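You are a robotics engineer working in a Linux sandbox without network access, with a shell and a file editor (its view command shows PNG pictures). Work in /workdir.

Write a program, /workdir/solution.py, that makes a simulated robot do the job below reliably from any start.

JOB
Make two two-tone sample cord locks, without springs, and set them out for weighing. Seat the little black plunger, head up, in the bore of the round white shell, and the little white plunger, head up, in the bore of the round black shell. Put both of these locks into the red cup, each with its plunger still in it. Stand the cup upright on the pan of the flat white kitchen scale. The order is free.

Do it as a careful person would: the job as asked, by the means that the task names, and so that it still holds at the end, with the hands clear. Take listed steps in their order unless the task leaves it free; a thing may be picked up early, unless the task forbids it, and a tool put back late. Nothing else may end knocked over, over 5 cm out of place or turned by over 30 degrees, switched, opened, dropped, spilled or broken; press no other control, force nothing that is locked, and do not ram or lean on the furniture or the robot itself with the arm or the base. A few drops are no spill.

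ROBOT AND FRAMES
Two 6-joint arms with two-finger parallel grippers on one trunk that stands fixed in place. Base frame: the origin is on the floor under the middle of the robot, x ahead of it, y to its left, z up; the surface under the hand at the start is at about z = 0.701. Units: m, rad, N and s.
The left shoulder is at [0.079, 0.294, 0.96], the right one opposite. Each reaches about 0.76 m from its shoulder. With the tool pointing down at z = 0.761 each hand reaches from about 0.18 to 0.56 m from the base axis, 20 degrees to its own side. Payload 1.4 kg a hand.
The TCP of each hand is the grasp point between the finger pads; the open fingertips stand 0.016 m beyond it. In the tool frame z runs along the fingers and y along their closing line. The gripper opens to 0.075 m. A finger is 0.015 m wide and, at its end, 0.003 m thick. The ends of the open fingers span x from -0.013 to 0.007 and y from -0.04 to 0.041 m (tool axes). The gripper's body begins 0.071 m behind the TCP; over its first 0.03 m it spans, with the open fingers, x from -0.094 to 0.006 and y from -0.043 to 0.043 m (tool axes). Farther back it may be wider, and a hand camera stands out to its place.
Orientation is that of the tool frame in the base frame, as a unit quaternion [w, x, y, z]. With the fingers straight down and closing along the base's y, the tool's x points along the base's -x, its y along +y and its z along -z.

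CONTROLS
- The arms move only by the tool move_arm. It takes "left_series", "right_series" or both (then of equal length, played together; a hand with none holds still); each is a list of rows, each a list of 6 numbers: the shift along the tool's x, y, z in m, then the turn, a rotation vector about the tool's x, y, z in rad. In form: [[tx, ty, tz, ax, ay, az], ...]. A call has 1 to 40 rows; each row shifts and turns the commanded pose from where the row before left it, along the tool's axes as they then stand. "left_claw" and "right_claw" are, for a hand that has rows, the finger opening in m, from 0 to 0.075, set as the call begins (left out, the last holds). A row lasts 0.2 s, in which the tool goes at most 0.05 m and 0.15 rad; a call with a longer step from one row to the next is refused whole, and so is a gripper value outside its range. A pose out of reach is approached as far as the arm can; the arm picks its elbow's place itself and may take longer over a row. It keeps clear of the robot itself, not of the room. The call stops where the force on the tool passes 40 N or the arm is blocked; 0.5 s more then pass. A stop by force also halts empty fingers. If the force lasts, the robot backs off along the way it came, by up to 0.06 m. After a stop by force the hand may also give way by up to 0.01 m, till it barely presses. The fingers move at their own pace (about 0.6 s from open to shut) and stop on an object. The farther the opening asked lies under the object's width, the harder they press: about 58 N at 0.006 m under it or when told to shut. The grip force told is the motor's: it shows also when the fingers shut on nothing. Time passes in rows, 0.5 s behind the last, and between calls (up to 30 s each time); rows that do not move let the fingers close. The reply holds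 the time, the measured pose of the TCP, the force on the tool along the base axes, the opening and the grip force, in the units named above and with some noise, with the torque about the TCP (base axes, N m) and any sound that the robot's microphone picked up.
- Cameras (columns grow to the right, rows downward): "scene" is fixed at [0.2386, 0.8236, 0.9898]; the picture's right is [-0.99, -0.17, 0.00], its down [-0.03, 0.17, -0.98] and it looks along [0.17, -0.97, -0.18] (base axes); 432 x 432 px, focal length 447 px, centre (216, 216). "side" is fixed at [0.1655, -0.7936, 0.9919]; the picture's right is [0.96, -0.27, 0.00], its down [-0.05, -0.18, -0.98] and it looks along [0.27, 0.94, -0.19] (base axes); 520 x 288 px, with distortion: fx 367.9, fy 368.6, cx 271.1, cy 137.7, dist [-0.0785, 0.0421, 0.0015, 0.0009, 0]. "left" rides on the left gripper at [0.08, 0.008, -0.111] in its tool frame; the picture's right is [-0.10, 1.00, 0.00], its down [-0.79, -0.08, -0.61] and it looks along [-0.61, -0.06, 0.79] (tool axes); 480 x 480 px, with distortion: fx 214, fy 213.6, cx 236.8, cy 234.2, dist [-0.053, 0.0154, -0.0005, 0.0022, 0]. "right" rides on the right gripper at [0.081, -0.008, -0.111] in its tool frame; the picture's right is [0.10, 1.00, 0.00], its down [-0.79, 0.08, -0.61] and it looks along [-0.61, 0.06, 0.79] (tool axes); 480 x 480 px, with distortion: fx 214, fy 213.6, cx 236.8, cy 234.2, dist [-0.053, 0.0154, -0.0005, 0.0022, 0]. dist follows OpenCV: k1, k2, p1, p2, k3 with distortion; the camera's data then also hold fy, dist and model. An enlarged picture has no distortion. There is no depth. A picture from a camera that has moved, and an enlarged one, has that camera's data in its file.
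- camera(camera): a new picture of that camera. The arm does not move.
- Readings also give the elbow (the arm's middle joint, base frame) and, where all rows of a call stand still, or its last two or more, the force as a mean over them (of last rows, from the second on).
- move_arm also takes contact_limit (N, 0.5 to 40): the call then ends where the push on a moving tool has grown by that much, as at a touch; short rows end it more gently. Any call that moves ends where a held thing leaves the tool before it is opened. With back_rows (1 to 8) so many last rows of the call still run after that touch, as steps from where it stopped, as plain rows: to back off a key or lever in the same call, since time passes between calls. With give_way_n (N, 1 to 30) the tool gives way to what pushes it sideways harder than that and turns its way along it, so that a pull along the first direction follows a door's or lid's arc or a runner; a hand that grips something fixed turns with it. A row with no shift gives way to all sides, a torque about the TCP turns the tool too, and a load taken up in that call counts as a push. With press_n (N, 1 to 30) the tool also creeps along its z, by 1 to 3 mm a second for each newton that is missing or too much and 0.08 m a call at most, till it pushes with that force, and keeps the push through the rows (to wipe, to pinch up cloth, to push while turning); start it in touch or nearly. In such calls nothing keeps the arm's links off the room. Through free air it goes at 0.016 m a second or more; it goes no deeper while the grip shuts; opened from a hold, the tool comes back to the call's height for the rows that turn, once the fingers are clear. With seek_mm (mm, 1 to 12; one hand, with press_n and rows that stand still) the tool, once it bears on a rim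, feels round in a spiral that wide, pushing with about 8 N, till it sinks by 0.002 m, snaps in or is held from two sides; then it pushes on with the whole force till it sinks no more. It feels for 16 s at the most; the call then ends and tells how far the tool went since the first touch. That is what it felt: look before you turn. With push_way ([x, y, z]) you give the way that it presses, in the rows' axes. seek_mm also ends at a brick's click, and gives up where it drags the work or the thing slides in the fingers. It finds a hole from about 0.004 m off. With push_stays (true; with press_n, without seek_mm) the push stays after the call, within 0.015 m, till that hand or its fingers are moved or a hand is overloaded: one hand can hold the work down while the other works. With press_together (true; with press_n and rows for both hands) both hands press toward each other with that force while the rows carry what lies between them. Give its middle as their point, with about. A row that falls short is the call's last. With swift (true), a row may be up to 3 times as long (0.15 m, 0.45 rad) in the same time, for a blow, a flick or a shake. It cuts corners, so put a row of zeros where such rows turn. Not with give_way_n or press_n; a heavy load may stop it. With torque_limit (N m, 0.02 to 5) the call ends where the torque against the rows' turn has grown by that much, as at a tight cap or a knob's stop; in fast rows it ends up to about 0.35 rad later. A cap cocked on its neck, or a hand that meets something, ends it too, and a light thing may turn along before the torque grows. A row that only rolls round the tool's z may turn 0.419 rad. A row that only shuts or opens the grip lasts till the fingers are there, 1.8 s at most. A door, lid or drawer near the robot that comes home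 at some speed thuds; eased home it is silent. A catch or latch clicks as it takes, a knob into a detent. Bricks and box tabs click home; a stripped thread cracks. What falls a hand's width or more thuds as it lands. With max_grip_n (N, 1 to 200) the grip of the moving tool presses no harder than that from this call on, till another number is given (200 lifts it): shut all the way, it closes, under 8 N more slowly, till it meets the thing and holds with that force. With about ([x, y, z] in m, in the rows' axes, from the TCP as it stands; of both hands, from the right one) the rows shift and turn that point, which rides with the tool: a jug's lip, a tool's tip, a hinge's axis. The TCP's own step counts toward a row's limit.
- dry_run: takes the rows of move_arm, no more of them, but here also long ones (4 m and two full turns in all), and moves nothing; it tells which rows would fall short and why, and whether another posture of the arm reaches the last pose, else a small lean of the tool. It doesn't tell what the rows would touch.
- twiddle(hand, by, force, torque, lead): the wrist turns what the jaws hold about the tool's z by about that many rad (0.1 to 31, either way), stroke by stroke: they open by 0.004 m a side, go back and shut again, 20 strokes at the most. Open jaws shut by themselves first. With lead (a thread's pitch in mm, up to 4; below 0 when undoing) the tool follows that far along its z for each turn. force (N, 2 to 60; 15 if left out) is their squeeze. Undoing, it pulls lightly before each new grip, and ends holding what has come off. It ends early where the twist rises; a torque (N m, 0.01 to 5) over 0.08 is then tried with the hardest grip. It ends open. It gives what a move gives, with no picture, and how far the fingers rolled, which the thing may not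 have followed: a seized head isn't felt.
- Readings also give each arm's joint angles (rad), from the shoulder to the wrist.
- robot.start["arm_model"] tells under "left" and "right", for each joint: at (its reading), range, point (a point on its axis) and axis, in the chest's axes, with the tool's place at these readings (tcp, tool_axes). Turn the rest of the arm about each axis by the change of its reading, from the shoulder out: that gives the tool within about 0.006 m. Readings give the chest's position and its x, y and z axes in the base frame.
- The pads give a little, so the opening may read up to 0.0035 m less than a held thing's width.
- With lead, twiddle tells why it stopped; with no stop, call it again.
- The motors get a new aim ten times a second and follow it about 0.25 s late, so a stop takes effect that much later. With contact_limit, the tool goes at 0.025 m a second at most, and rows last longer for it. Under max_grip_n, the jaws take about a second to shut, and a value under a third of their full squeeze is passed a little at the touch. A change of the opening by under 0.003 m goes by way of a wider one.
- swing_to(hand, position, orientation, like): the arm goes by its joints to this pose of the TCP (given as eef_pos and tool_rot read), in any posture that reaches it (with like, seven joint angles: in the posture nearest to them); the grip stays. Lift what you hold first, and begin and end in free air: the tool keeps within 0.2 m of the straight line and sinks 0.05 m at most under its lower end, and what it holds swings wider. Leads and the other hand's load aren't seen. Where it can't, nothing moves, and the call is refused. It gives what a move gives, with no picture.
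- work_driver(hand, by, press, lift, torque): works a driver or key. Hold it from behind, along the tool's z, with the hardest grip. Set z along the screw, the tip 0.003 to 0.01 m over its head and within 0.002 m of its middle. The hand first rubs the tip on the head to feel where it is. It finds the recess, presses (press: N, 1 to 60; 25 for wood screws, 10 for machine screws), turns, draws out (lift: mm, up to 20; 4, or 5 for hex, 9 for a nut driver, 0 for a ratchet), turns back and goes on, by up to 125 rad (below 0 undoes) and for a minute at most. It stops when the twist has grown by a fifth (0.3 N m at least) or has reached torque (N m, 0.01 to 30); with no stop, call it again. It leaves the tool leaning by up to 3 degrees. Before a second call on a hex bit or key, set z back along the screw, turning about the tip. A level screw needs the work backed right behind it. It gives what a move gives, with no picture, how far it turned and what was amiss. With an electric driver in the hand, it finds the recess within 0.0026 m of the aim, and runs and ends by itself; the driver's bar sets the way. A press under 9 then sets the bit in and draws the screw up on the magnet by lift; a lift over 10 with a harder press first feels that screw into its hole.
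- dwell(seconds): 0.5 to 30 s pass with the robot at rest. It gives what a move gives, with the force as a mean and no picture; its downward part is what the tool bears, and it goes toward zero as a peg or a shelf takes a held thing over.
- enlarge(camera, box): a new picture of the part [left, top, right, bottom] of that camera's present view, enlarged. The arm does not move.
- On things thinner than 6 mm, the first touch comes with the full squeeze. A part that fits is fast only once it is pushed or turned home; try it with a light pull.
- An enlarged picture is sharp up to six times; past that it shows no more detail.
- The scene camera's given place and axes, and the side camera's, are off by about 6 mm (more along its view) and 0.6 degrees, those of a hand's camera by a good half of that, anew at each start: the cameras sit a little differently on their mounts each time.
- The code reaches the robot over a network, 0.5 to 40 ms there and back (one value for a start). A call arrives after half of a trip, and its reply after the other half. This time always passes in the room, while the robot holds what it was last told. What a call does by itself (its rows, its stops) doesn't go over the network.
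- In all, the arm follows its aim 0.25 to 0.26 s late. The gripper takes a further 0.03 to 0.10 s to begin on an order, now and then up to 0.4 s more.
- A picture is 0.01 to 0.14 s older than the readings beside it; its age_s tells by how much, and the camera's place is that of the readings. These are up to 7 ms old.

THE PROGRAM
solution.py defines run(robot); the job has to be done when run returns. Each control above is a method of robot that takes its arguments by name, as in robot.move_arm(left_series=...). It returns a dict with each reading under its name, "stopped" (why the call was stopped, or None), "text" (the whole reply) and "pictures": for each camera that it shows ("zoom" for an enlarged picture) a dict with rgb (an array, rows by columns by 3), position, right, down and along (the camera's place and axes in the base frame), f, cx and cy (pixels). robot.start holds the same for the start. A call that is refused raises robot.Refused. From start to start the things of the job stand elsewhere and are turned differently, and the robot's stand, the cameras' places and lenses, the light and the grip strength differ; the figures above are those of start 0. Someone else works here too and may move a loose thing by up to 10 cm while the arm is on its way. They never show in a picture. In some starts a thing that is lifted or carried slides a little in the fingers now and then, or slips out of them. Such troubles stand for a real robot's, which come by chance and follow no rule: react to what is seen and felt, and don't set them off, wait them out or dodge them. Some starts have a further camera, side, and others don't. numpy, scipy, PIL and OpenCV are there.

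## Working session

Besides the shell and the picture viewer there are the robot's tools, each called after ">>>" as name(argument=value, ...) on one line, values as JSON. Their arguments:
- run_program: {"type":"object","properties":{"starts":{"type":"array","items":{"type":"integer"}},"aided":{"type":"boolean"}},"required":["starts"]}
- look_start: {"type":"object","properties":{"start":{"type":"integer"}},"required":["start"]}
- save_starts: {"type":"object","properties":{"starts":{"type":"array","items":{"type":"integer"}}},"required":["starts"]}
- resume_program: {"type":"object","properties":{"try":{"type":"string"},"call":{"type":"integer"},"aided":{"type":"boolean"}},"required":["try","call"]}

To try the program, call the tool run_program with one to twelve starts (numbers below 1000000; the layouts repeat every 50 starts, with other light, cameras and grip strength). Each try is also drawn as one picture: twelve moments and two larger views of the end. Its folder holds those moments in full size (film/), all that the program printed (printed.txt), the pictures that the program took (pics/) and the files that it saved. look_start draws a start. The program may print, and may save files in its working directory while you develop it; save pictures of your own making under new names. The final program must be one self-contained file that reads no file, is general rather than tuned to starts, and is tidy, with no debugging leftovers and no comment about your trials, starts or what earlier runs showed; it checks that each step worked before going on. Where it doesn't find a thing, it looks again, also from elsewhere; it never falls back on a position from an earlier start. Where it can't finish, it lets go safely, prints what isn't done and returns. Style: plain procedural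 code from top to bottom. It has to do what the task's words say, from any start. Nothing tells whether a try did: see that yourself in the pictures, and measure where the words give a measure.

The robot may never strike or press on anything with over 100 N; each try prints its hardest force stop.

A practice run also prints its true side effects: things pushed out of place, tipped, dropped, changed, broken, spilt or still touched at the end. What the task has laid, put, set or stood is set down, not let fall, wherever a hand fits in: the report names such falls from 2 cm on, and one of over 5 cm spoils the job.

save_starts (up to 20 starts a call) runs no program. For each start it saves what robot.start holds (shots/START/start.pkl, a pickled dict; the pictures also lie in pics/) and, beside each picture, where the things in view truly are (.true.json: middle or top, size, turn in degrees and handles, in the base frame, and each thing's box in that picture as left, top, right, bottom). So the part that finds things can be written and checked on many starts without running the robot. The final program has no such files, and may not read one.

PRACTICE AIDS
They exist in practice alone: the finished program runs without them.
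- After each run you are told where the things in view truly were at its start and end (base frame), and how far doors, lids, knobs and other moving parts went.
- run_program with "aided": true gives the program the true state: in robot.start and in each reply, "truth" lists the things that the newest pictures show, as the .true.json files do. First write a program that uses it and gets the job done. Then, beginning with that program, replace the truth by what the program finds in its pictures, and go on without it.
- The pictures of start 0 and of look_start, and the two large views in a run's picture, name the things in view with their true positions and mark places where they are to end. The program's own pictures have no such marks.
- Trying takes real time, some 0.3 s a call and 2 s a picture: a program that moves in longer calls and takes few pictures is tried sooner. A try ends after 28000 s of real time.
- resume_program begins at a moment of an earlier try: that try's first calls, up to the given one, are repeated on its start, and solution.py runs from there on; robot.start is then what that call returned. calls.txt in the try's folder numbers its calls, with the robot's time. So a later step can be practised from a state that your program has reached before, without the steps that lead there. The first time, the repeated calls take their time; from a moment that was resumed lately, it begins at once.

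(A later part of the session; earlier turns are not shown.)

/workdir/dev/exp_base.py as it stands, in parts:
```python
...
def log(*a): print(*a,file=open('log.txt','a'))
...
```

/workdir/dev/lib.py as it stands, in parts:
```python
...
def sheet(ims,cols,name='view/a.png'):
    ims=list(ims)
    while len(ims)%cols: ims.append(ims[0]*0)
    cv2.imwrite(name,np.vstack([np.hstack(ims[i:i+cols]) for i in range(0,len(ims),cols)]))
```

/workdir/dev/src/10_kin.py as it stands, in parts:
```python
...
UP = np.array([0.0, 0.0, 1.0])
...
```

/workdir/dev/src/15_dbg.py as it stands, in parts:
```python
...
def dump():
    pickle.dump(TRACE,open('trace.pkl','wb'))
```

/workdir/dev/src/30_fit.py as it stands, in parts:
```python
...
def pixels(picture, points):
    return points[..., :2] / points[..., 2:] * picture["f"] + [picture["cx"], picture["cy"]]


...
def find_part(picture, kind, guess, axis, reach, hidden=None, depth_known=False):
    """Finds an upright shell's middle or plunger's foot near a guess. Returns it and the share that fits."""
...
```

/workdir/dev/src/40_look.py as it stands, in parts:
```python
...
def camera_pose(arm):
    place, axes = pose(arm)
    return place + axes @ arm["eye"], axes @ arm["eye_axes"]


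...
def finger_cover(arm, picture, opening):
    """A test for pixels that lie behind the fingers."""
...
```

```bash
cd /workdir/dev; cat src/30_fit.py src/40_look.py
```

```text
# ---------------------------------------------------------------- fitting parts in enlarged pictures
# Places and directions in this section are in the camera's own frame.

BALL = 0.0095  # a shell is a ball of this radius,
BALL_BELOW, BALL_ABOVE = 0.0082, 0.0076  # cut off so far below and above its middle,
BORE = 0.0054  # with a bore of this radius
PEG, PEG_HEIGHT = 0.00485, 0.0152  # a plunger's radius and height,
HEAD, SKIRT_AT, HEAD_AT = 0.005, 0.00245, 0.0143  # its head's radius, and the heights of its two widest edges


def camera_axes(picture):
    axes = np.column_stack([picture["right"], picture["down"], picture["along"]])
    u, _, vt = np.linalg.svd(axes)
    return u @ vt


def pixels(picture, points):
    return points[..., :2] / points[..., 2:] * picture["f"] + [picture["cx"], picture["cy"]]


def ray(picture, pixel):
    return np.array([(pixel[0] - picture["cx"]) / picture["f"], (pixel[1] - picture["cy"]) / picture["f"], 1.0])


def edge_channels(picture, blur=0.8):
    """Brightness and warmth of colour, scaled so that their edges count alike."""
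    rgb = picture["rgb"].astype(np.float32)
    grey = rgb @ np.float32([0.3, 0.5, 0.2])
    warmth = 3.0 * (0.5 * (rgb[..., 0] + rgb[..., 1]) - rgb[..., 2] * np.median((rgb[..., 0] + rgb[..., 1] + 1) / (2 * rgb[..., 2] + 1)))
    return np.dstack([cv2.GaussianBlur(grey, (0, 0), blur), cv2.GaussianBlur(warmth, (0, 0), blur + 0.5)])


def ring(middle, axis, radius, angles, toward):
    """Points and tangents of a circle; angle 0 lies on the side of the direction toward."""
    first = unit(toward - axis * (toward @ axis))
    second = np.cross(axis, first)
    cos, sin = np.cos(angles)[:, None], np.sin(angles)[:, None]
    return middle + radius * (cos * first + sin * second), cos * second - sin * first


def shell_outline(middle, axis, bore=False):
    """The curves that a shell shows: its limb and, if asked, the edge of its bore."""
    view, distance = unit(middle), np.linalg.norm(middle)
    limb_middle = middle - view * BALL ** 2 / distance
    limb_radius = BALL * np.sqrt(1 - (BALL / distance) ** 2)
    circle = np.linspace(0, 2 * np.pi, 150, endpoint=False)
    curves = [ring(limb_middle, view, limb_radius, circle, np.array([0.0, 1.0, 0.0]))]
    if bore:
        curves.append(ring(middle + BALL_ABOVE * axis, axis, BORE, circle[::2], -view))
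    return curves


def plunger_outline(foot, axis):
    """The curves that a plunger shows: the near edge of its skirt, its sides and the far edge of its head."""
    if foot @ axis > 0:
        skirt_way = foot
    else:
        skirt_way = -foot
    limit = np.arccos(min(0.9, 1.3 * PEG / np.linalg.norm(np.cross(foot, axis))))
    curves = [ring(foot + SKIRT_AT * axis, axis, PEG, np.linspace(-limit, limit, 40), skirt_way),
              ring(foot + HEAD_AT * axis, axis, HEAD, np.linspace(limit, 2 * np.pi - limit, 50), skirt_way)]
    heights = np.linspace(SKIRT_AT, HEAD_AT - 0.002, 12)[:, None]
    for flank in ring(foot, axis, PEG, np.array([-limit, limit]), -foot)[0]:
        curves.append((flank + heights * axis, np.tile(axis, (len(heights), 1))))
    return curves


def leaned(axis, angles):
    """An axis turned by two small angles."""
    first = unit(np.cross(axis, [1.0, 0.0, 0.0]))
    return unit(axis + angles[0] * first + angles[1] * np.cross(axis, first))


def outline_in_picture(picture, curves):
    points, tangents = (np.vstack(part) for part in zip(*curves))
    at = pixels(picture, points)
    along = pixels(picture, points + 1e-4 * tangents) - at
    along /= np.linalg.norm(along, axis=1, keepdims=True) + 1e-12
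    return at, along[:, ::-1] * [1, -1]


def edge_offsets(channels, at, normals, reach):
    """How far along each normal the nearest clear edge lies, and how strong it is."""
    steps = np.arange(-reach - 1, reach + 1.01, 0.5)
    profile = 0
    for slide in (-2.0, -1.0, 0.0, 1.0, 2.0):
        spots = (at + slide * normals[:, ::-1] * [1, -1])[:, None] + steps[:, None] * normals[:, None]
        spots = spots.astype(np.float32)
        profile = profile + cv2.remap(channels, spots[..., 0], spots[..., 1], cv2.INTER_CUBIC, borderMode=cv2.BORDER_REPLICATE) / 5
    slope = np.linalg.norm(profile[:, 2:] - profile[:, :-2], axis=2)
    steps = steps[1:-1]
    peaks = (slope[:, 1:-1] >= slope[:, :-2]) & (slope[:, 1:-1] > slope[:, 2:])
    score = peaks * np.sqrt(slope[:, 1:-1]) * np.exp(-0.5 * (steps[1:-1] / (0.8 * reach)) ** 2)
    best, rows = score.argmax(axis=1) + 1, np.arange(len(at))
    before, top, after = slope[rows, best - 1], slope[rows, best], slope[rows, best + 1]
    offsets = steps[best] + 0.25 * np.clip((after - before) / np.maximum(2 * top - before - after, 1e-6), -1, 1)
    return offsets, np.where(score.max(axis=1) > 0, top, 0.0)


def fit_outline(picture, channels, outline, start, spread, hidden=None, reaches=(6, 4, 3, 2, 2)):
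    """Moves an outline's parameters onto the edges. Returns them, the share that fits and their scatter."""
    values, spread = np.array(start, float), np.array(spread, float)
    for reach in reaches:
        at, normals = outline_in_picture(picture, outline(values))
        offsets, strength = edge_offsets(channels, at, normals, reach)
        seen = np.all((at > 3) & (at < np.array(channels.shape[1::-1]) - 4), axis=1)
        if hidden is not None:
            seen &= ~hidden(at)
        trust = seen * np.clip((strength - 1.0) / 4.0, 0, 1)
        slopes = np.column_stack([((outline_in_picture(picture, outline(values + step))[0] - at) * normals).sum(axis=1) / step.sum()
                                  for step in np.diag(spread * 1e-3)])
        change = np.zeros(len(values))
        for width in np.geomspace(reach, 0.25 * reach, 6):
            miss = offsets - slopes @ change
            weight = trust / (1 + (miss / width) ** 2) ** 2
            normal = slopes.T @ (weight[:, None] * slopes) + np.diag(0.5 / spread ** 2)
            change = np.linalg.solve(normal, slopes.T @ (weight * offsets) + 0.5 * (start - values) / spread ** 2)
        values = values + change
    share = (trust * (np.abs(miss) < 0.8)).sum() / max(seen.sum(), 1)
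    return values, share, np.sqrt(0.5 * np.diag(np.linalg.inv(normal)))


def best_shifts(picture, channels, curves, reach, count=3, hidden=None):
    """The shifts in the picture, up to reach, at which an outline lies best on edges."""
    at, normals = outline_in_picture(picture, curves)
    if hidden is not None:
        at, normals = at[~hidden(at)], normals[~hidden(at)]
    smooth = cv2.GaussianBlur(channels, (0, 0), 1.2)
    dx, dy = (cv2.Sobel(smooth, cv2.CV_32F, a, b, scale=0.125) for a, b in ((1, 0), (0, 1)))
    size = np.sqrt((dx ** 2 + dy ** 2).sum(axis=2))
    scale = size / (size ** 2 + 2.0 ** 2) / (size + 1e-6)
    field = np.dstack([(dx ** 2 - dy ** 2).sum(axis=2) * scale, 2 * (dx * dy).sum(axis=2) * scale])
    field = cv2.GaussianBlur(field, (0, 0), 1.3)
    total = np.zeros((2 * reach + 1, 2 * reach + 1), np.float32)
    for (u, v), (nx, ny) in list(zip(np.round(at).astype(int), normals))[::2]:
        left, top = max(u - reach, 0), max(v - reach, 0)
        patch = field[top:max(v + reach + 1, 0), left:max(u + reach + 1, 0)] @ np.float32([nx * nx - ny * ny, 2 * nx * ny])
        total[top - v + reach:, left - u + reach:][:patch.shape[0], :patch.shape[1]] += patch
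    shifts = []
    for _ in range(count):
        v, u = np.unravel_index(total.argmax(), total.shape)
        shifts.append(np.array([u - reach, v - reach], float))
        total[max(v - 6, 0):v + 7, max(u - 6, 0):u + 7] = -np.inf
    return shifts


def find_part(picture, kind, guess, axis, reach, hidden=None, depth_known=False):
    """Finds an upright shell's middle or plunger's foot near a guess. Returns it and the share that fits."""
    channels = edge_channels(picture)
    shape = shell_outline if kind == "shell" else plunger_outline
    best = (guess, 0.0)
    spread = [0.01, 0.01, 0.0001 if depth_known else 0.01]
    for scale in (1.0,) if depth_known else (1.0, 0.955, 1.045, 0.91, 1.09):
        place = guess * scale
        for shift in best_shifts(picture, channels, shape(place, axis), reach, 2, hidden):
            start = ray(picture, pixels(picture, place) + shift) * place[2]
            found, share, _ = fit_outline(picture, channels, lambda v: shape(v, axis), start, spread, hidden)
            if share > best[1]:
                best = (found, share)
        if best[1] > 0.7:
            break
    return best


# ---------------------------------------------------------------- looking with a hand's camera

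FINGER = np.array([[0.006, 0.0, TIP], [0.006, 0.003, TIP], [-0.006, 0.0, TIP], [-0.006, 0.003, TIP],
                   [0.007, 0.0, -0.01], [0.007, 0.007, -0.01], [-0.027, 0.0, -0.01], [-0.027, 0.007, -0.01],
                   [0.007, 0.0, -0.044], [0.007, 0.02, -0.044], [-0.07, 0.0, -0.044], [-0.07, 0.02, -0.044]])


def mount_camera(arm, picture):
    """Notes the lens of the hand's camera and how it sits on the tool."""
    place, axes = pose(arm)
    arm["lens"] = picture
    arm["eye"] = axes.T @ (picture["position"] - place)
    arm["eye_axes"] = axes.T @ camera_axes(picture)


def camera_pose(arm):
    place, axes = pose(arm)
    return place + axes @ arm["eye"], axes @ arm["eye_axes"]


def tool_to_camera(arm, points):
    return (points - arm["eye"]) @ arm["eye_axes"]


def lens_matrix(picture):
    return np.array([[picture["f"], 0, picture["cx"]], [0, picture.get("fy", picture["f"]), picture["cy"]], [0, 0, 1]])


def lens_pixels(picture, points):
    """Where points in the camera's frame show in a whole picture."""
    flat = np.asarray(points, float).reshape(-1, 1, 3)
    return cv2.projectPoints(flat, np.zeros(3), np.zeros(3), lens_matrix(picture), picture.get("dist"))[0][:, 0]


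def close_up(job, arm, point, size=80):
    """An enlarged picture round a point in the camera's frame."""
    left, top = np.clip(np.round(lens_pixels(arm["lens"], point)[0] - size / 2), 0, 480 - size)
    box = [int(left), int(top), int(left) + size, int(top) + size]
    return job["robot"].enlarge(camera=arm["hand"], box=box)["pictures"]["zoom"]


def finger_cover(arm, picture, opening):
    """A test for pixels that lie behind the fingers."""
    mask = np.zeros(picture["rgb"].shape[:2], np.uint8)
    for side in (-1, 1):
        corners = pixels(picture, tool_to_camera(arm, (FINGER + [0, opening / 2, 0]) * [1, side, 1]))
        cv2.fillConvexPoly(mask, cv2.convexHull(np.round(corners).astype(np.int32)), 1)
    mask = cv2.dilate(mask, np.ones((9, 9), np.uint8))
    return lambda at: mask[tuple(np.clip(np.round(at).astype(int), 0, len(mask) - 1).T[::-1])] > 0


def find_fingertips(arm, picture, opening):
    """The point between the fingertips' front corners, in the camera's frame, or None."""
    expected = tool_to_camera(arm, np.array([[0.006, side * (opening / 2 + 0.0016), TIP] for side in (-1, 1)]))
    across = unit(np.diff(pixels(picture, expected), axis=0)[0])
    down = np.array([-across[1], across[0]])
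    grey = cv2.GaussianBlur(picture["rgb"].astype(np.float32).mean(axis=2), (0, 0), 0.8)
    rays = []
    for corner in pixels(picture, expected):
        rows, columns = np.mgrid[:grey.shape[0], :grey.shape[1]]
        along = (columns - corner[0]) * down[0] + (rows - corner[1]) * down[1]
        aside = (columns - corner[0]) * across[0] + (rows - corner[1]) * across[1]
        window = (np.abs(aside) < 85) & (along > -90) & (along < 130)
        dark, bright = np.percentile(grey[window], [5, 70])
        labels, count = ndimage.label(window & (grey < (dark + bright) / 2))
        if count == 0 or bright < 1.8 * dark:
            return None
        finger = labels == 1 + np.argmax(ndimage.sum(along > 110, labels, np.arange(1, count + 1)))
        end = np.sort(along[finger])[min(25, finger.sum() - 1)]
        stub = finger & (along > end + 4) & (along < end + 14)
        if abs(end) > 80 or not 180 < stub.sum() < 420:
            return None
        rays.append(ray(picture, corner + end * down + aside[stub].mean() * across))
    scale = np.linalg.norm(expected[1] - expected[0]) / np.linalg.norm(rays[1] - rays[0])
    middle = (rays[0] + rays[1]) / 2 * scale
    return middle - expected.mean(axis=0)


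def measure_hand(job, arm):
    """Corrects the camera's place on the tool by where it sees the fingertips."""
    picture = close_up(job, arm, tool_to_camera(arm, np.array([0.003, 0.0, TIP])))
    shift = find_fingertips(arm, picture, job["reply"][arm["hand"] + "_opening"])
    if shift is None or np.linalg.norm(shift) > 0.012:
        return False
    arm["eye"] = arm["eye"] - arm["eye_axes"] @ shift
    return True


def opening_of(job, arm):
    return job["reply"][arm["hand"] + "_opening"]


def look_at(job, arm, kind, place, up, reach):
    """Measures an upright part near a place: a shell's middle or a plunger's foot, and its axis."""
    eye, axes = camera_pose(arm)
    guess, axis = axes.T @ (place - eye), axes.T @ up
    picture = close_up(job, arm, guess + (0.008 * axis if kind == "plunger" else 0))
    hidden = finger_cover(arm, picture, opening_of(job, arm))
    found, _ = find_part(picture, kind, guess, axis, reach, hidden)
    if kind == "shell":
        outline = lambda v: shell_outline(v[:3], leaned(axis, v[3:]), True)
    else:
        outline = lambda v: plunger_outline(v[:3], leaned(axis, v[3:]))
    values, share, _ = fit_outline(picture, edge_channels(picture), outline, np.r_[found, 0, 0], [0.01] * 3 + [0.07] * 2, hidden)
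    trace(kind, picture, outline(values), hidden)
    return {"place": eye + axes @ values[:3], "up": axes @ leaned(axis, values[3:]), "share": share}


def held_axis(values):
    return np.array([np.sin(values[3]), np.sin(values[4]), -np.sqrt(1 - np.sin(values[3]) ** 2 - np.sin(values[4]) ** 2)])


def fit_held(arm, picture, hidden, start, spread):
    """Fits a held plunger: its foot in the tool's frame, and two angles of its axis."""
    outline = lambda v: plunger_outline(tool_to_camera(arm, v[:3]), held_axis(v) @ arm["eye_axes"])
    values, share, _ = fit_outline(picture, edge_channels(picture), outline, start, spread, hidden)
    trace("held", picture, outline(values), hidden)
    return values, share
```

```bash
cd /workdir/dev; cat exp_base.py exp_s.py; cat lib.py tr.py sheet.py one.py
```

```text
def park(job,arm):
    sg=1 if arm['hand']=='left' else -1
    p,R=pose(arm)
    if p[2]<0.85: move_to(job,arm,np.r_[p[:2],0.87],R)
    follow(job,arm,sweep(arm,arm['q'],inverse(arm,np.array([0.3,0.4*sg,0.97]),tool_axes(0.3*sg))))
def put(job,arm,point,target,R,**o):
    ok=move_to(job,arm,target-R@point,R,**o)
    if not ok: print('move failed',target,job['reply']['stopped'])
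    return ok
def travel(job,arm,point,target,R,**o):
    p,R0=pose(arm)
    if p[2]<0.78: move_to(job,arm,np.r_[p[:2],0.79],R0)
    q=inverse(arm,target-R@point+UP*0.05,R)
    follow(job,arm,sweep(arm,arm['q'],q),**o)
    return put(job,arm,point,target,R)
def through(job,arm,point,poses,stride=0.003,**o):
    path=[];q=arm['q']
    for P,R in poses:
        path+=line(arm,q,P-R@point,R,stride);q=path[-1]
    ok=follow(job,arm,path,**o)
    if not ok: print('stopped',job['reply']['stopped'],[l for l in job['reply']['text'].split('\n') if 'reach' in l]);raise SystemExit
def run(robot):
    try: run2(robot)
    finally: dump()
def log(*a): print(*a,file=open('log.txt','a'))
def near(T,name,S):
    t=min((t for t in T if t['name']==name),key=lambda t:np.linalg.norm(t['centre']-S),default=None)
    return (np.array(t['centre']),t['tilt']) if t else (np.zeros(3),-1)
tip=np.array([0,0,TIP])
def bearing(arm,P):
    a=P-arm['points'][0];return np.arctan2(a[1],a[0])
def pick(job,arm,P,R,grip=15,depth=0.0095):
    travel(job,arm,tip,P+UP*0.035,R,claw=0.03)
    if 'measured' not in arm: arm['measured']=measure_hand(job,arm)
    f=look_at(job,arm,'plunger',P,UP,120)
    for k in range(5):
        put(job,arm,tip,f['place']+f['up']*(depth+(0.008 if k==0 else 0)),R)
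        f=look_at(job,arm,'plunger',f['place'],f['up'],30)
        e=pose(arm)[1].T@(f['place']+f['up']*depth-tips(arm));log(' err',1000*e,round(f['share'],2),f['up']*57)
        if np.abs(e).max()<0.0012: break
    p,R=pose(arm);ax=R.T@f['up'];held=np.r_[R.T@(f['place']-p),np.arcsin(ax[0]),0];held[1]=0
    play(job,arm,[arm['q']]*7,claw=0.0,max_grip_n=grip)
    move_to(job,arm,p+UP*0.03,R)
    z=close_up(job,arm,tool_to_camera(arm,held[:3]));hid=finger_cover(arm,z,0.01)
    held,s=fit_held(arm,z,hid,held,[0.002,0.001,0.001,0.07,0.01]);log('held',held*[1000,1000,1000,57,57],s)
    return held
def both(job,arm,held,B,up):
    eye,C=camera_pose(arm);g=C.T@(B-eye)
    z=close_up(job,arm,tool_to_camera(arm,held[:3]));hid=finger_cover(arm,z,0.01)
    mask=np.zeros((480,480),np.uint8);cv2.fillConvexPoly(mask,cv2.convexHull(outline_in_picture(z,plunger_outline(tool_to_camera(arm,held[:3]),held_axis(held)@arm['eye_axes']))[0].astype(np.int32)),1)
    mask=cv2.dilate(mask,np.ones((9,9),np.uint8))
    hid2=lambda at:hid(at)|(mask[tuple(np.clip(np.round(at).astype(int),0,479).T[::-1])]>0)
    X,s=find_part(z,'shell',g,C.T@up,40,hid2,True);trace('shell',z,shell_outline(X,up),hid2)
    return eye+C@X,s,z,hid
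def run2(robot):
    job={'robot':robot};arms={h:make_arm(robot.start,h) for h in HANDS}
    for h in HANDS: mount_camera(arms[h],robot.start['pictures'][h]);park(job,arms[h])
    pl=[np.r_[t['centre'][:2],0.701] for t in robot.start['truth'] if t['name']=='cord lock plunger']
    sh=[np.r_[t['centre'][:2],0.7092] for t in robot.start['truth'] if t['name']=='cord lock shell']
    h='left';arm=arms[h];P=max(pl,key=lambda p:p[1]);S=min(sh,key=lambda p:abs(p[0]-0.33))
    rng=np.random.default_rng(int(P[0]*1e4))
    if round(S[0],3)==0.316:
        # free-air identification
        R=tool_axes(bearing(arm,S)+0.3,0.1);hx=heading(bearing(arm,S)+0.3)
        travel(job,arm,tip,S+UP*0.04,R,claw=0.075)
        f=look_at(job,arm,'shell',S,UP,120);B=f['place'];D=[];a0=arm['aim'].copy();a=a0.copy()
        for k in range(170):
            new=a0+rng.uniform(-1,1,6)*[0.012,0.028,0.018,0.016,0.014,0.014] if k%5 else a
            n=int(rng.choice([1,1,3,6]));rows=rows_between(arm,[a+(new-a)*i/n for i in range(n+1)]) or [[0.0]*6]
            r=robot.move_arm(left_series=rows);job['reply']=r;a=new;arm['q']=read_joints(arm,r)
            f=look_at(job,arm,'shell',B,UP,40);TRACE.clear()
            D.append(dict(a=a,n=n,q=arm['q'],raw=r['left_joint angles'],f=f,t=r['clock'],F=r['left_contact_force']))
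        pickle.dump((D,arm),open('log.pkl','wb'));return
    held=pick(job,arm,P,tool_axes(bearing(arm,P)+0.4,0.1))
    yaw=bearing(arm,S)+0.3;R=tool_axes(yaw,0.1);hx=heading(yaw)
    travel(job,arm,held[:3],S+UP*0.02+hx*0.015,R)
    B,up=S,UP
    for trial in range(14):
        f=look_at(job,arm,'shell',B,up,120);up=f['up'];B=f['place']
        if f['share']<0.5: print('no shell');break
        hx=unit(hx-up*(hx@up));w=hx;hy=np.cross(up,w)
        R=pose(arm)[1];a=R@held_axis(held);foot=held[:3]+0.002*held_axis(held)
        R0=turn(np.cross(a,up)*np.arccos(a@up)/np.linalg.norm(np.cross(a,up)))@R
        through(job,arm,foot,[(B+up*0.02,R0),(B+up*0.011,R0)],0.01)
        B,s,z,hid=both(job,arm,held,B,up)
        p,R=pose(arm);e1=1000*np.array([w,hy,up])@(p+R@foot-B-up*BALL_ABOVE)
        r=robot.move_arm(**{h+'_series':[[0]*6]*3},press_n=3,seek_mm=3,push_way=[float(x) for x in -R.T@up]);t0=job['reply']['clock'];job['reply']=r
        arm['q']=read_joints(arm,r);arm['aim']=arm['q']
        p,R=pose(arm);e3=1000*np.array([w,hy,up])@(p+R@foot-B-up*BALL_ABOVE)
        T=robot.camera(camera=h)['truth'];a,ta=near(T,'cord lock plunger',S);b,tb=near(T,'cord lock shell',S)
        msg=f'e1 {e1.round(1)} at {e3.round(1)} dz {1000*(a-b)[2]:.0f} t {ta} {tb} {r["clock"]-t0:.0f}s {(r["stopped"] or "")[30:55]}'
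        through(job,arm,foot,[(p+R@foot+up*0.02,R0),(B+up*0.022+hx*0.018,R0)],0.005)
        z=close_up(job,arm,tool_to_camera(arm,held[:3]));hid=finger_cover(arm,z,0.01);h0=held
        held,s=fit_held(arm,z,hid,held,[0.002,0.001,0.001,0.07,0.01])
        print(msg.replace('  ',' '),((held-h0)*[1000,1000,1000,57,57])[[0,2,3]].round(1))
import pickle,glob,time,sys,os
for f in sorted(glob.glob('/workdir/dev/src/[1-8]*.py')): exec(open(f).read())
np.set_printoptions(linewidth=200,suppress=True,precision=2)
def draw(z,curves,w=100,k=2,hidden=None,gamma=1.0,at0=None):
    at,_=outline_in_picture(z,curves);c=(at.mean(0) if at0 is None else np.array(at0)).round().astype(int).clip(0,479)
    a=cv2.copyMakeBorder(z['rgb'][...,::-1],w,w,w,w,0)[c[1]:c[1]+2*w,c[0]:c[0]+2*w]
    a=(255*(a/255.)**gamma).astype(np.uint8)
    a=cv2.resize(a,None,fx=k,fy=k,interpolation=cv2.INTER_CUBIC)
    if hidden is not None: at=at[~hidden(at)]
    for p in at[::2]: cv2.circle(a,tuple(np.round((p-c+w+0.5)*k-0.5).astype(int)),0,(0,0,255),-1)
    return a
def sheet(ims,cols,name='view/a.png'):
    ims=list(ims)
    while len(ims)%cols: ims.append(ims[0]*0)
    cv2.imwrite(name,np.vstack([np.hstack(ims[i:i+cols]) for i in range(0,len(ims),cols)]))
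# tr.py rundir [first [last [halfwidth]]]
import sys,pickle,cv2,numpy as np
T=pickle.load(open(sys.argv[1]+'/trace.pkl','rb'))
a=sys.argv[2:]
idx=[int(x) for x in a[0].split(',')] if a and ',' in a[0] else range(len(T))[int(a[0]) if a else 0:int(a[1]) if len(a)>1 else None]
w=int(a[2]) if len(a)>2 else 130;S=int(a[3]) if len(a)>3 else 260
ims=[]
for i in idx:
    t=T[i];at=t['at'];c=(at.mean(0) if len(at) else np.array([240,240])).round().astype(int).clip(0,479)
    im=cv2.copyMakeBorder(t['picture']['rgb'][...,::-1],w,w,w,w,0)[c[1]:c[1]+2*w,c[0]:c[0]+2*w]
    k=S/(2*w);im=cv2.resize((255*(im/255.)**0.7).astype(np.uint8),(S,S),interpolation=cv2.INTER_CUBIC if k>1 else cv2.INTER_AREA)
    for p in at[::2]: cv2.circle(im,tuple(np.round((p-c+w+0.5)*k-0.5).astype(int)),0,(0,0,255),-1)
    cv2.putText(im,f"{i} {t['kind']}",(3,14),0,0.45,(0,200,0),1);ims.append(im)
cols=min(1600//S,len(ims))
while len(ims)%cols: ims.append(ims[0]*0)
cv2.imwrite('view/a.png',np.vstack([np.hstack(ims[i:i+cols]) for i in range(0,len(ims),cols)]));print(len(T))
import sys,cv2,numpy as np,os
# sheet.py cols size files...
cols=int(sys.argv[1]);S=int(sys.argv[2]);ims=[]
for f in sys.argv[3:]:
    a=cv2.imread(f);k=S/max(a.shape[:2]);a=cv2.resize(a,None,fx=k,fy=k,interpolation=cv2.INTER_AREA if k<1 else cv2.INTER_CUBIC)
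    im=np.zeros((S,S,3),np.uint8);im[:a.shape[0],:a.shape[1]]=a[:S,:S]
    t=f.split('/')
    cv2.putText(im,(t[1].split('start')[-1]+' ' if len(t)>3 else '')+os.path.basename(f)[:-4],(3,14),0,0.45,(0,200,0),1);ims.append(im)
while len(ims)%cols: ims.append(np.zeros((S,S,3),np.uint8))
cv2.imwrite('view/sheet.png',np.vstack([np.hstack(ims[i:i+cols]) for i in range(0,len(ims),cols)]))
import pickle,numpy as np,cv2,sys
rows=[]
for s in sys.argv[1:]:
    d=pickle.load(open(f'shots/{s}/start.pkl','rb'))
    ims=[]
    for c in ('left','right','scene','side'):
        im=np.zeros((480,480,3),np.uint8)
        if c in d['pictures']:
            a=d['pictures'][c]['rgb'][:480,:480,::-1]
            im[:a.shape[0],:a.shape[1]]=a
        cv2.putText(im,f'{s} {c}',(5,470),0,0.7,(0,255,0),2)
        ims.append(im)
    rows.append(np.hstack(ims))
cv2.imwrite('view/one.png',np.vstack(rows))
```

```bash
cd /workdir; python3 dev/one.py 0 7 27; ls shots/0 shots/0/pics 2>/dev/null; python3 -c "
import json,glob
for f in sorted(glob.glob('shots/0/**/*.true.json',recursive=True))[:2]:
    print(f); 
    d=json.load(open(f))
    for t in d if isinstance(d,list) else d['things']: print(t)
"
```

```text
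shots/0:
pics
start.pkl

shots/0/pics:
000_left.json
000_left.png
000_left.true.json
000_right.json
000_right.png
000_right.true.json
000_scene.json
000_scene.png
000_scene.true.json
000_side.json
000_side.png
000_side.true.json
shots/0/pics/000_left.true.json
{'name': 'cord lock plunger', 'centre': [0.312, -0.017, 0.709], 'size': [0.01, 0.01, 0.015], 'yaw': -18.0, 'tilt': 0, 'foot_top_z': [0.701, 0.716], 'box': [99, 120, 109, 129]}
{'name': 'shell bore', 'top': [0.344, 0.056, 0.702], 'size': [0.006, 0.006], 'yaw': -69.0}
{'name': 'cord lock plunger', 'centre': [0.287, -0.134, 0.709], 'size': [0.01, 0.01, 0.015], 'yaw': 135.0, 'tilt': 0, 'foot_top_z': [0.701, 0.716], 'box': [21, 114, 34, 123]}
{'name': 'shell bore', 'top': [0.244, 0.106, 0.702], 'size': [0.006, 0.006], 'yaw': -97.0}
{'name': 'cord lock shell', 'centre': [0.244, 0.106, 0.709], 'size': [0.019, 0.019, 0.016], 'yaw': -97.0, 'tilt': 0, 'foot_top_z': [0.701, 0.717], 'box': [158, 48, 174, 67]}
{'name': 'red cup for rejects', 'centre': [0.46, 0.14, 0.734], 'size': [0.082, 0.08, 0.065], 'yaw': -90.0, 'tilt': 0, 'foot_top_z': [0.701, 0.767], 'box': [191, 180, 239, 232]}
{'name': 'cord lock shell', 'centre': [0.344, 0.056, 0.709], 'size': [0.019, 0.019, 0.016], 'yaw': -69.0, 'tilt': 0, 'foot_top_z': [0.701, 0.717], 'box': [148, 133, 161, 146]}
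{'name': 'kitchen scale pan', 'top': [0.658, 0.11, 0.719], 'size': [0.146, 0.14], 'yaw': -90.0}
{'name': 'cord lock', 'centre': [0.458, 0.279, 0.718], 'size': [0.019, 0.019, 0.016], 'yaw': 20.0, 'tilt': 104, 'foot_top_z': [0.704, 0.733], 'box': [288, 185, 298, 196]}
{'name': 'cord lock', 'centre': [0.473, 0.259, 0.718], 'size': [0.019, 0.019, 0.016], 'yaw': -3.0, 'tilt': 103, 'foot_top_z': [0.704, 0.733], 'box': [277, 194, 287, 204]}
{'name': 'captive push button', 'centre': [0.459, 0.301, 0.724], 'handles': [[0.459, 0.301, 0.73]], 'moves': 'slides', 'axis': [0.0, 0.0, -1.0], 'now': -0.0, 'shut_open': [0.0, 0.003], 'box': [302, 189, 309, 195]}
{'name': 'cord lock', 'centre': [0.491, 0.259, 0.718], 'size': [0.019, 0.019, 0.016], 'yaw': -14.0, 'tilt': 104, 'foot_top_z': [0.706, 0.731], 'box': [277, 203, 287, 213]}
{'name': 'cord lock', 'centre': [0.459, 0.301, 0.717], 'size': [0.019, 0.019, 0.016], 'yaw': -157.0, 'tilt': 0, 'foot_top_z': [0.709, 0.724], 'box': [299, 184, 310, 195]}
{'name': 'captive push button', 'centre': [0.493, 0.266, 0.716], 'handles': [[0.494, 0.271, 0.715]], 'moves': 'slides', 'axis': [-0.2, -0.95, 0.25], 'now': -0.0, 'shut_open': [0.0, 0.003]}
{'name': 'cord lock', 'centre': [0.489, 0.298, 0.718], 'size': [0.019, 0.019, 0.016], 'yaw': 122.0, 'tilt': 62, 'foot_top_z': [0.703, 0.733], 'box': [297, 200, 308, 209]}
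{'name': 'cord lock', 'centre': [0.463, 0.326, 0.718], 'size': [0.019, 0.019, 0.016], 'yaw': 151.0, 'tilt': 96, 'foot_top_z': [0.707, 0.728], 'box': [314, 185, 325, 196]}
shots/0/pics/000_right.true.json
{'name': 'cord lock plunger', 'centre': [0.312, -0.017, 0.709], 'size': [0.01, 0.01, 0.015], 'yaw': -18.0, 'tilt': 0, 'foot_top_z': [0.701, 0.716], 'box': [238, 147, 243, 155]}
{'name': 'shell bore', 'top': [0.344, 0.056, 0.702], 'size': [0.006, 0.006], 'yaw': -69.0}
{'name': 'cord lock plunger', 'centre': [0.287, -0.134, 0.709], 'size': [0.01, 0.01, 0.015], 'yaw': 135.0, 'tilt': 0, 'foot_top_z': [0.701, 0.716], 'box': [171, 124, 178, 132]}
{'name': 'shell bore', 'top': [0.244, 0.106, 0.702], 'size': [0.006, 0.006], 'yaw': -97.0}
{'name': 'cord lock shell', 'centre': [0.244, 0.106, 0.709], 'size': [0.019, 0.019, 0.016], 'yaw': -97.0, 'tilt': 0, 'foot_top_z': [0.701, 0.717], 'box': [312, 116, 324, 129]}
{'name': 'red cup for rejects', 'centre': [0.46, 0.14, 0.734], 'size': [0.082, 0.08, 0.065], 'yaw': -90.0, 'tilt': 0, 'foot_top_z': [0.701, 0.767], 'box': [283, 211, 322, 247]}
{'name': 'cord lock shell', 'centre': [0.344, 0.056, 0.709], 'size': [0.019, 0.019, 0.016], 'yaw': -69.0, 'tilt': 0, 'foot_top_z': [0.701, 0.717], 'box': [270, 168, 279, 178]}
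{'name': 'kitchen scale pan', 'top': [0.658, 0.11, 0.719], 'size': [0.146, 0.14], 'yaw': -90.0}
{'name': 'cord lock', 'centre': [0.458, 0.279, 0.718], 'size': [0.019, 0.019, 0.016], 'yaw': 20.0, 'tilt': 104, 'foot_top_z': [0.704, 0.733]}
{'name': 'cord lock', 'centre': [0.473, 0.259, 0.718], 'size': [0.019, 0.019, 0.016], 'yaw': -3.0, 'tilt': 103, 'foot_top_z': [0.704, 0.733]}
{'name': 'captive push button', 'centre': [0.459, 0.301, 0.724], 'handles': [[0.459, 0.301, 0.73]], 'moves': 'slides', 'axis': [0.0, 0.0, -1.0], 'now': -0.0, 'shut_open': [0.0, 0.003]}
{'name': 'cord lock', 'centre': [0.491, 0.259, 0.718], 'size': [0.019, 0.019, 0.016], 'yaw': -14.0, 'tilt': 104, 'foot_top_z': [0.706, 0.731], 'box': [337, 240, 344, 245]}
{'name': 'cord lock', 'centre': [0.459, 0.301, 0.717], 'size': [0.019, 0.019, 0.016], 'yaw': -157.0, 'tilt': 0, 'foot_top_z': [0.709, 0.724]}
{'name': 'captive push button', 'centre': [0.493, 0.266, 0.716], 'handles': [[0.494, 0.271, 0.715]], 'moves': 'slides', 'axis': [-0.2, -0.95, 0.25], 'now': -0.0, 'shut_open': [0.0, 0.003]}
{'name': 'cord lock', 'centre': [0.489, 0.298, 0.718], 'size': [0.019, 0.019, 0.016], 'yaw': 122.0, 'tilt': 62, 'foot_top_z': [0.703, 0.733], 'box': [351, 238, 359, 246]}
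{'name': 'cord lock', 'centre': [0.463, 0.326, 0.718], 'size': [0.019, 0.019, 0.016], 'yaw': 151.0, 'tilt': 96, 'foot_top_z': [0.707, 0.728], 'box': [366, 232, 375, 239]}
```

View /workdir/view/one.png

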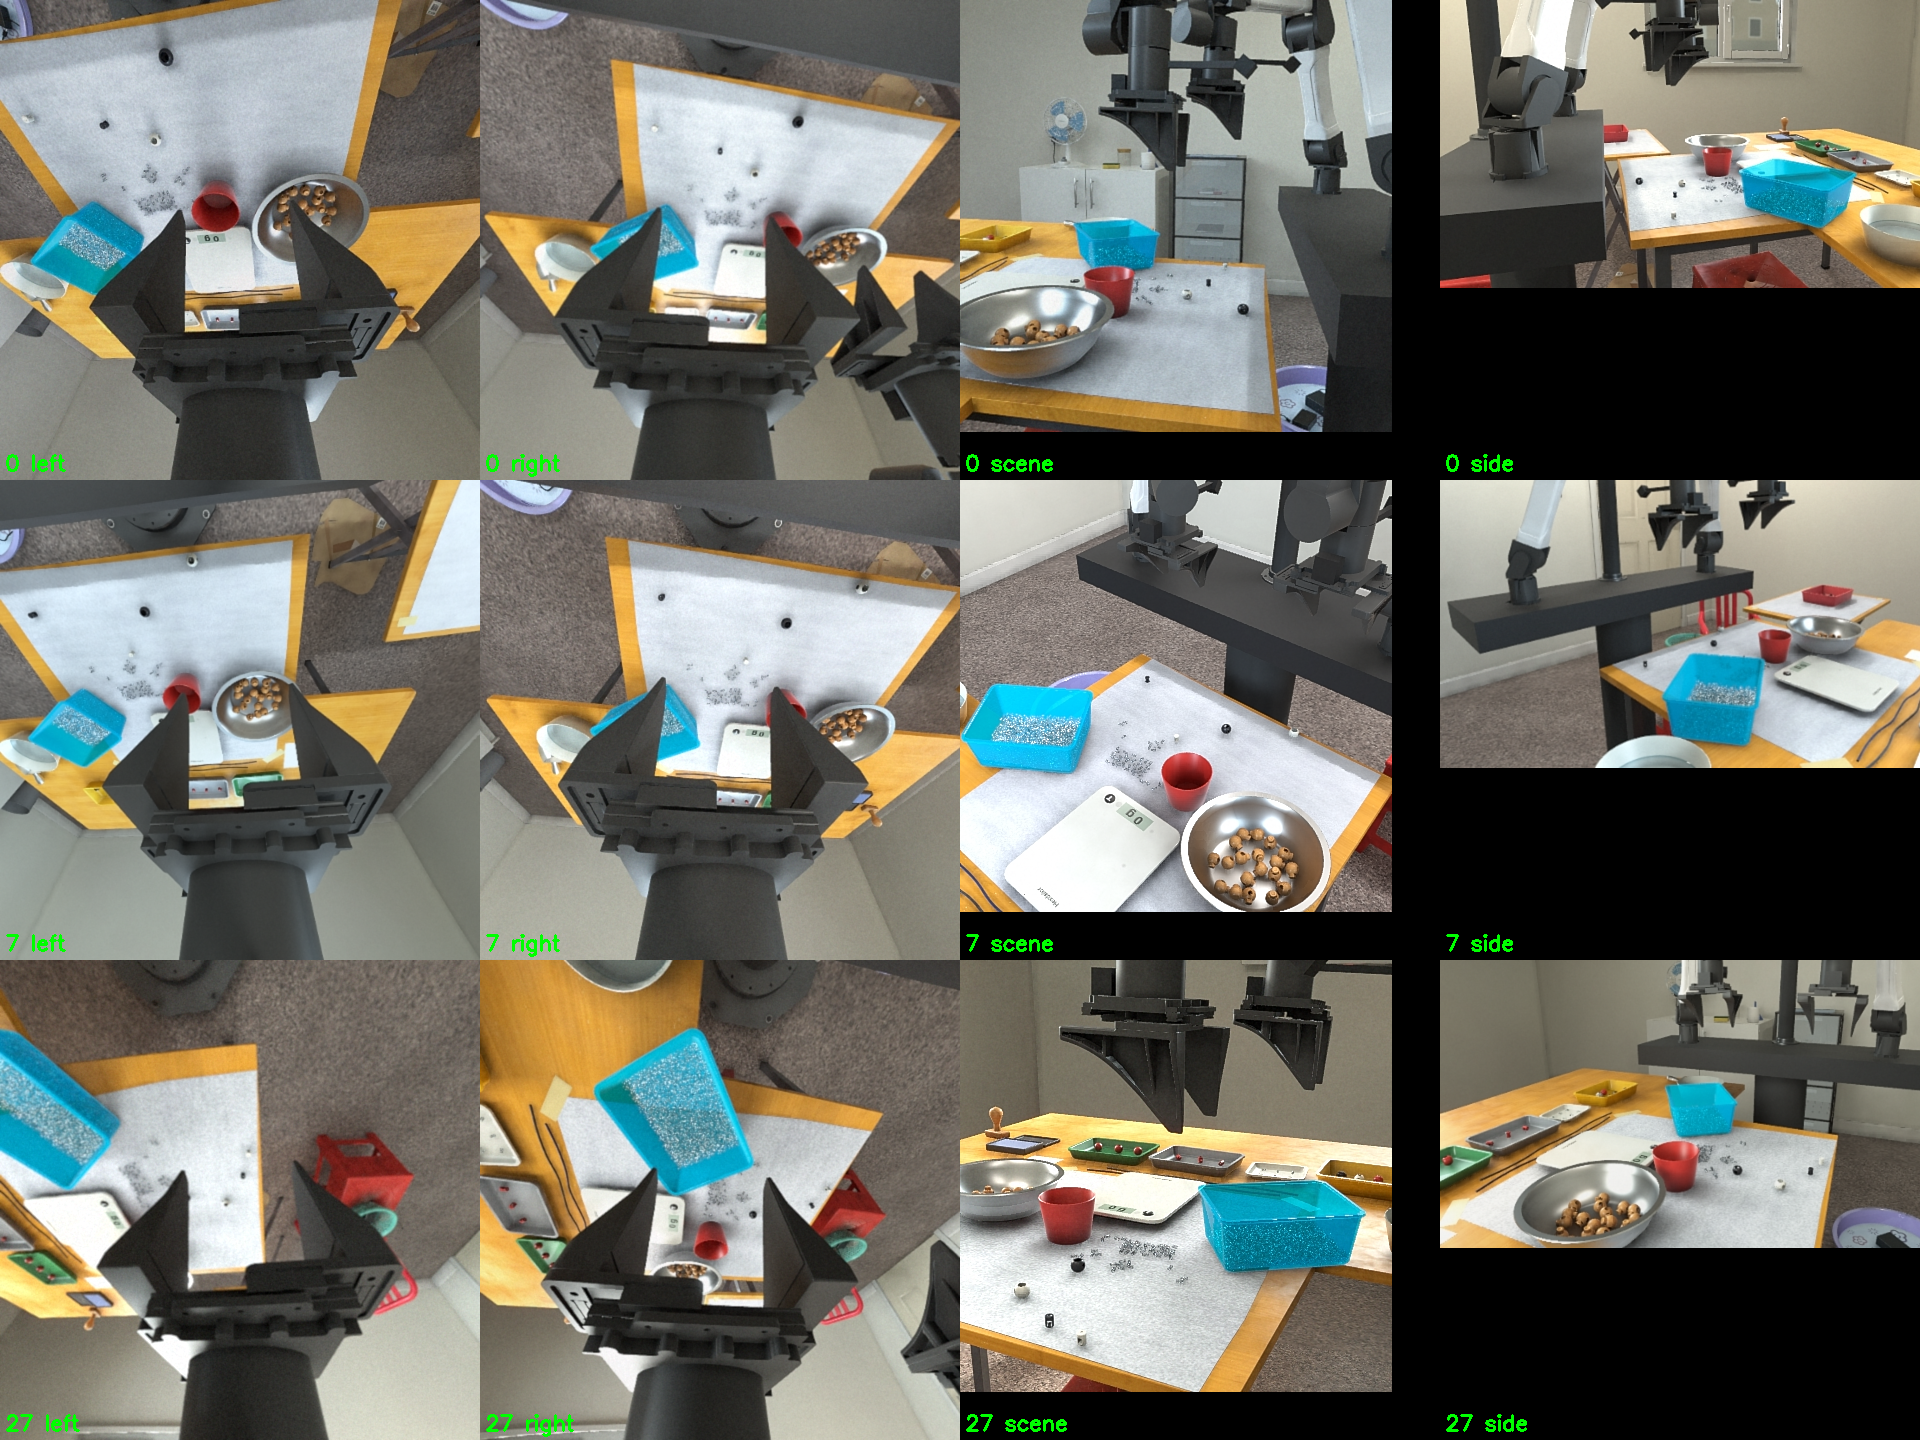

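```bash
cd /workdir; ls runs; ls runs/012_start0 runs/012_start0/pics | head -40; cat dev/t2.py; cat dev/exp_side.py; cat dev/summ.py
```

```text
004_start0
005_start0
006_start0
007_start0
008_start0
009_start0
010_start1
010_start2
010_start22
010_start3
010_start4
010_start5
011_start0
012_start0
012_start1
012_start2
012_start3
012_start4
012_start5
013_start1
014_start0
014_start3
014_start4
014_start5
015_start0
015_start4
016_start0
016_start4
017_start0
018_start0
019_start0
020_start0
020_start4
021_start0
021_start1
runs/012_start0:
calls.txt
film
film.png
log.pkl
pics
printed.txt
solution.py

runs/012_start0/pics:
000_left.json
000_left.png
000_right.json
000_right.png
000_scene.json
000_scene.png
000_side.json
000_side.png
006_zoom.json
006_zoom.png
008_zoom.json
008_zoom.png
010_zoom.json
010_zoom.png
014_zoom.json
014_zoom.png
018_zoom.json
018_zoom.png
026_zoom.json
026_zoom.png
028_zoom.json
028_zoom.png
030_zoom.json
030_zoom.png
034_zoom.json
034_zoom.png
038_zoom.json
038_zoom.png
exec(open('/workdir/dev/lib.py').read())
ims=[]
for f in sorted(glob.glob('runs/012_*/log.pkl')):
    for e in pickle.load(open(f,'rb')):
        kind=e['kind']
        if kind=='tips': continue
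        z=e['zoom'];arm=e['arm'];eye,C=camera_pose(arm)
        P=np.array(e['t']['centre']);P[2]=0.7092 if kind=='shell' else 0.701
        g=C.T@(P-eye);ax=C.T@UP;t=time.time();hid=finger_cover(arm,z,0.04)
        X,sh=find_part(z,kind,g,ax,120,hid)
        shape=(lambda v:shell_outline(v[:3],leaned(ax,v[3:]),True)) if kind=='shell' else (lambda v:plunger_outline(v[:3],leaned(ax,v[3:])))
        v,s2,sc=fit_outline(z,edge_channels(z),shape,np.r_[X,0,0],[.01,.01,.01,.1,.1],hid)
        print(f[5:-8],e['h'],kind,'off',(C@(X-g))*1000,round(sh,2),'free',(C@(v[:3]-g))*1000,np.degrees(v[3:]),round(s2,2),sc[2:]*[1000,57,57],round(time.time()-t,2))
        ims.append(draw(z,shape(v),90 if kind=='shell' else 60,1.5 if kind=='shell' else 2.25,gamma=0.7))
sheet(ims,6)
def view(robot,cam,P,w):
    r=robot.camera(camera=cam);c=r['pictures'][cam]
    u,v=lens_pixels(c,camera_axes(c).T@(P-c['position']))[0]
    robot.enlarge(camera=cam,box=[int(u-w),int(v-w),int(u+w),int(v+w)])
    print([(t['centre'],t['tilt']) for t in r['truth'] if 'cord lock ' in t['name'] and np.linalg.norm(t['centre']-P)<0.04])
    return r
def run(robot):
    P=np.array([0.338,0.06,0.72])
    view(robot,'side',P,20)
    R=tool_axes(1.1,0.9);q=Rotation.from_matrix(R).as_quat()[[3,0,1,2]]
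    T=P-heading(1.1)*0.13+UP*0.01
    r=robot.swing_to(hand='right',position=[float(x) for x in T+UP*0.06],orientation=[float(x) for x in q])
    robot.move_arm(right_series=[[*map(float,R.T@UP*-0.03),0,0,0]]*2)
    view(robot,'right',P,25);print(r['left_contact_force'],r['left_eef_pos'])
    RL=Rotation.from_quat(np.array(r['left_tool_rot'])[[1,2,3,0]]).as_matrix()
    for k in range(2):
        r=robot.move_arm(left_series=[[*map(float,RL.T@UP*-0.002),0,0,0]]*2);print(r['left_contact_force'],r['left_eef_pos'])
        view(robot,'right',P,25)
import json,glob,pickle,numpy as np,cv2
for s in range(30,50):
    d=pickle.load(open(f'shots/{s}/start.pkl','rb'))
    things={}
    for f in glob.glob(f'shots/{s}/pics/*.true.json'):
        for t in json.load(open(f))['things']:
            p=tuple(t.get('centre',t.get('top')))
            things[(t['name'],p)]=t
    print('--',s,len(d['pictures']),end=' ')
    for (n,p),t in sorted(things.items()):
        if n in('cord lock','captive push button','shell bore'): continue
        print(n.split()[-1][:5],p[:2],end=' ')
    print()
```

```bash
cd /workdir; cat > dev/t3.py <<'E'
exec(open('/workdir/dev/lib.py').read())
ims=[]
for f in sorted(glob.glob('runs/012_*/log.pkl'))[:3]:
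    for e in pickle.load(open(f,'rb')):
        kind=e['kind']
        if kind=='tips': continue
        z=e['zoom'];arm=e['arm'];eye,C=camera_pose(arm)
        P=np.array(e['t']['centre']);P[2]=0.7092 if kind=='shell' else 0.701
        g=C.T@(P-eye);ax=C.T@UP;hid=finger_cover(arm,z,0.04)
        X,sh=find_part(z,kind,g,ax,120,hid)
        c=pixels(z,X+(0 if kind=='shell' else 0.008*ax)).round().astype(int);w=90
        a=cv2.copyMakeBorder(z['rgb'][...,::-1],w,w,w,w,0)[c[1]:c[1]+2*w,c[0]:c[0]+2*w]
        ims.append(cv2.resize((255*(a/255.)**0.7).astype(np.uint8),(300,300),interpolation=cv2.INTER_CUBIC))
sheet(ims,4)
E
python3 dev/t3.py
cat > dev/lay.py <<'E'
import json,glob,pickle,numpy as np,cv2
L={}
for s in range(50):
    things={}
    for f in glob.glob(f'shots/{s}/pics/*.true.json'):
        for t in json.load(open(f))['things']:
            p=tuple(t.get('centre',t.get('top')))
            things[(t['name'],p)]=t
    L[s]=list(things.values())
pickle.dump(L,open('dev/layouts.pkl','wb'))
import collections
print(collections.Counter(t['name'] for s in L for t in L[s]))
for t in L[0]:
    if t['name'] not in('cord lock','captive push button'): print(t)
E
python3 dev/lay.py
```

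```text
Counter({'cord lock': 306, 'cord lock plunger': 100, 'shell bore': 100, 'cord lock shell': 100, 'captive push button': 79, 'red cup for rejects': 50, 'kitchen scale pan': 50, 'plastic box': 4, 'bowl of soapy water': 2, 'kitchen scale tare button': 2, 'kitchen scale': 2, 'parts scoop': 1})
{'name': 'cord lock plunger', 'centre': [0.312, -0.017, 0.709], 'size': [0.01, 0.01, 0.015], 'yaw': -18.0, 'tilt': 0, 'foot_top_z': [0.701, 0.716], 'box': [99, 120, 109, 129]}
{'name': 'shell bore', 'top': [0.344, 0.056, 0.702], 'size': [0.006, 0.006], 'yaw': -69.0}
{'name': 'cord lock plunger', 'centre': [0.287, -0.134, 0.709], 'size': [0.01, 0.01, 0.015], 'yaw': 135.0, 'tilt': 0, 'foot_top_z': [0.701, 0.716], 'box': [21, 114, 34, 123]}
{'name': 'shell bore', 'top': [0.244, 0.106, 0.702], 'size': [0.006, 0.006], 'yaw': -97.0}
{'name': 'cord lock shell', 'centre': [0.244, 0.106, 0.709], 'size': [0.019, 0.019, 0.016], 'yaw': -97.0, 'tilt': 0, 'foot_top_z': [0.701, 0.717], 'box': [158, 48, 174, 67]}
{'name': 'red cup for rejects', 'centre': [0.46, 0.14, 0.734], 'size': [0.082, 0.08, 0.065], 'yaw': -90.0, 'tilt': 0, 'foot_top_z': [0.701, 0.767], 'box': [191, 180, 239, 232]}
{'name': 'cord lock shell', 'centre': [0.344, 0.056, 0.709], 'size': [0.019, 0.019, 0.016], 'yaw': -69.0, 'tilt': 0, 'foot_top_z': [0.701, 0.717], 'box': [148, 133, 161, 146]}
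{'name': 'kitchen scale pan', 'top': [0.658, 0.11, 0.719], 'size': [0.146, 0.14], 'yaw': -90.0}
```

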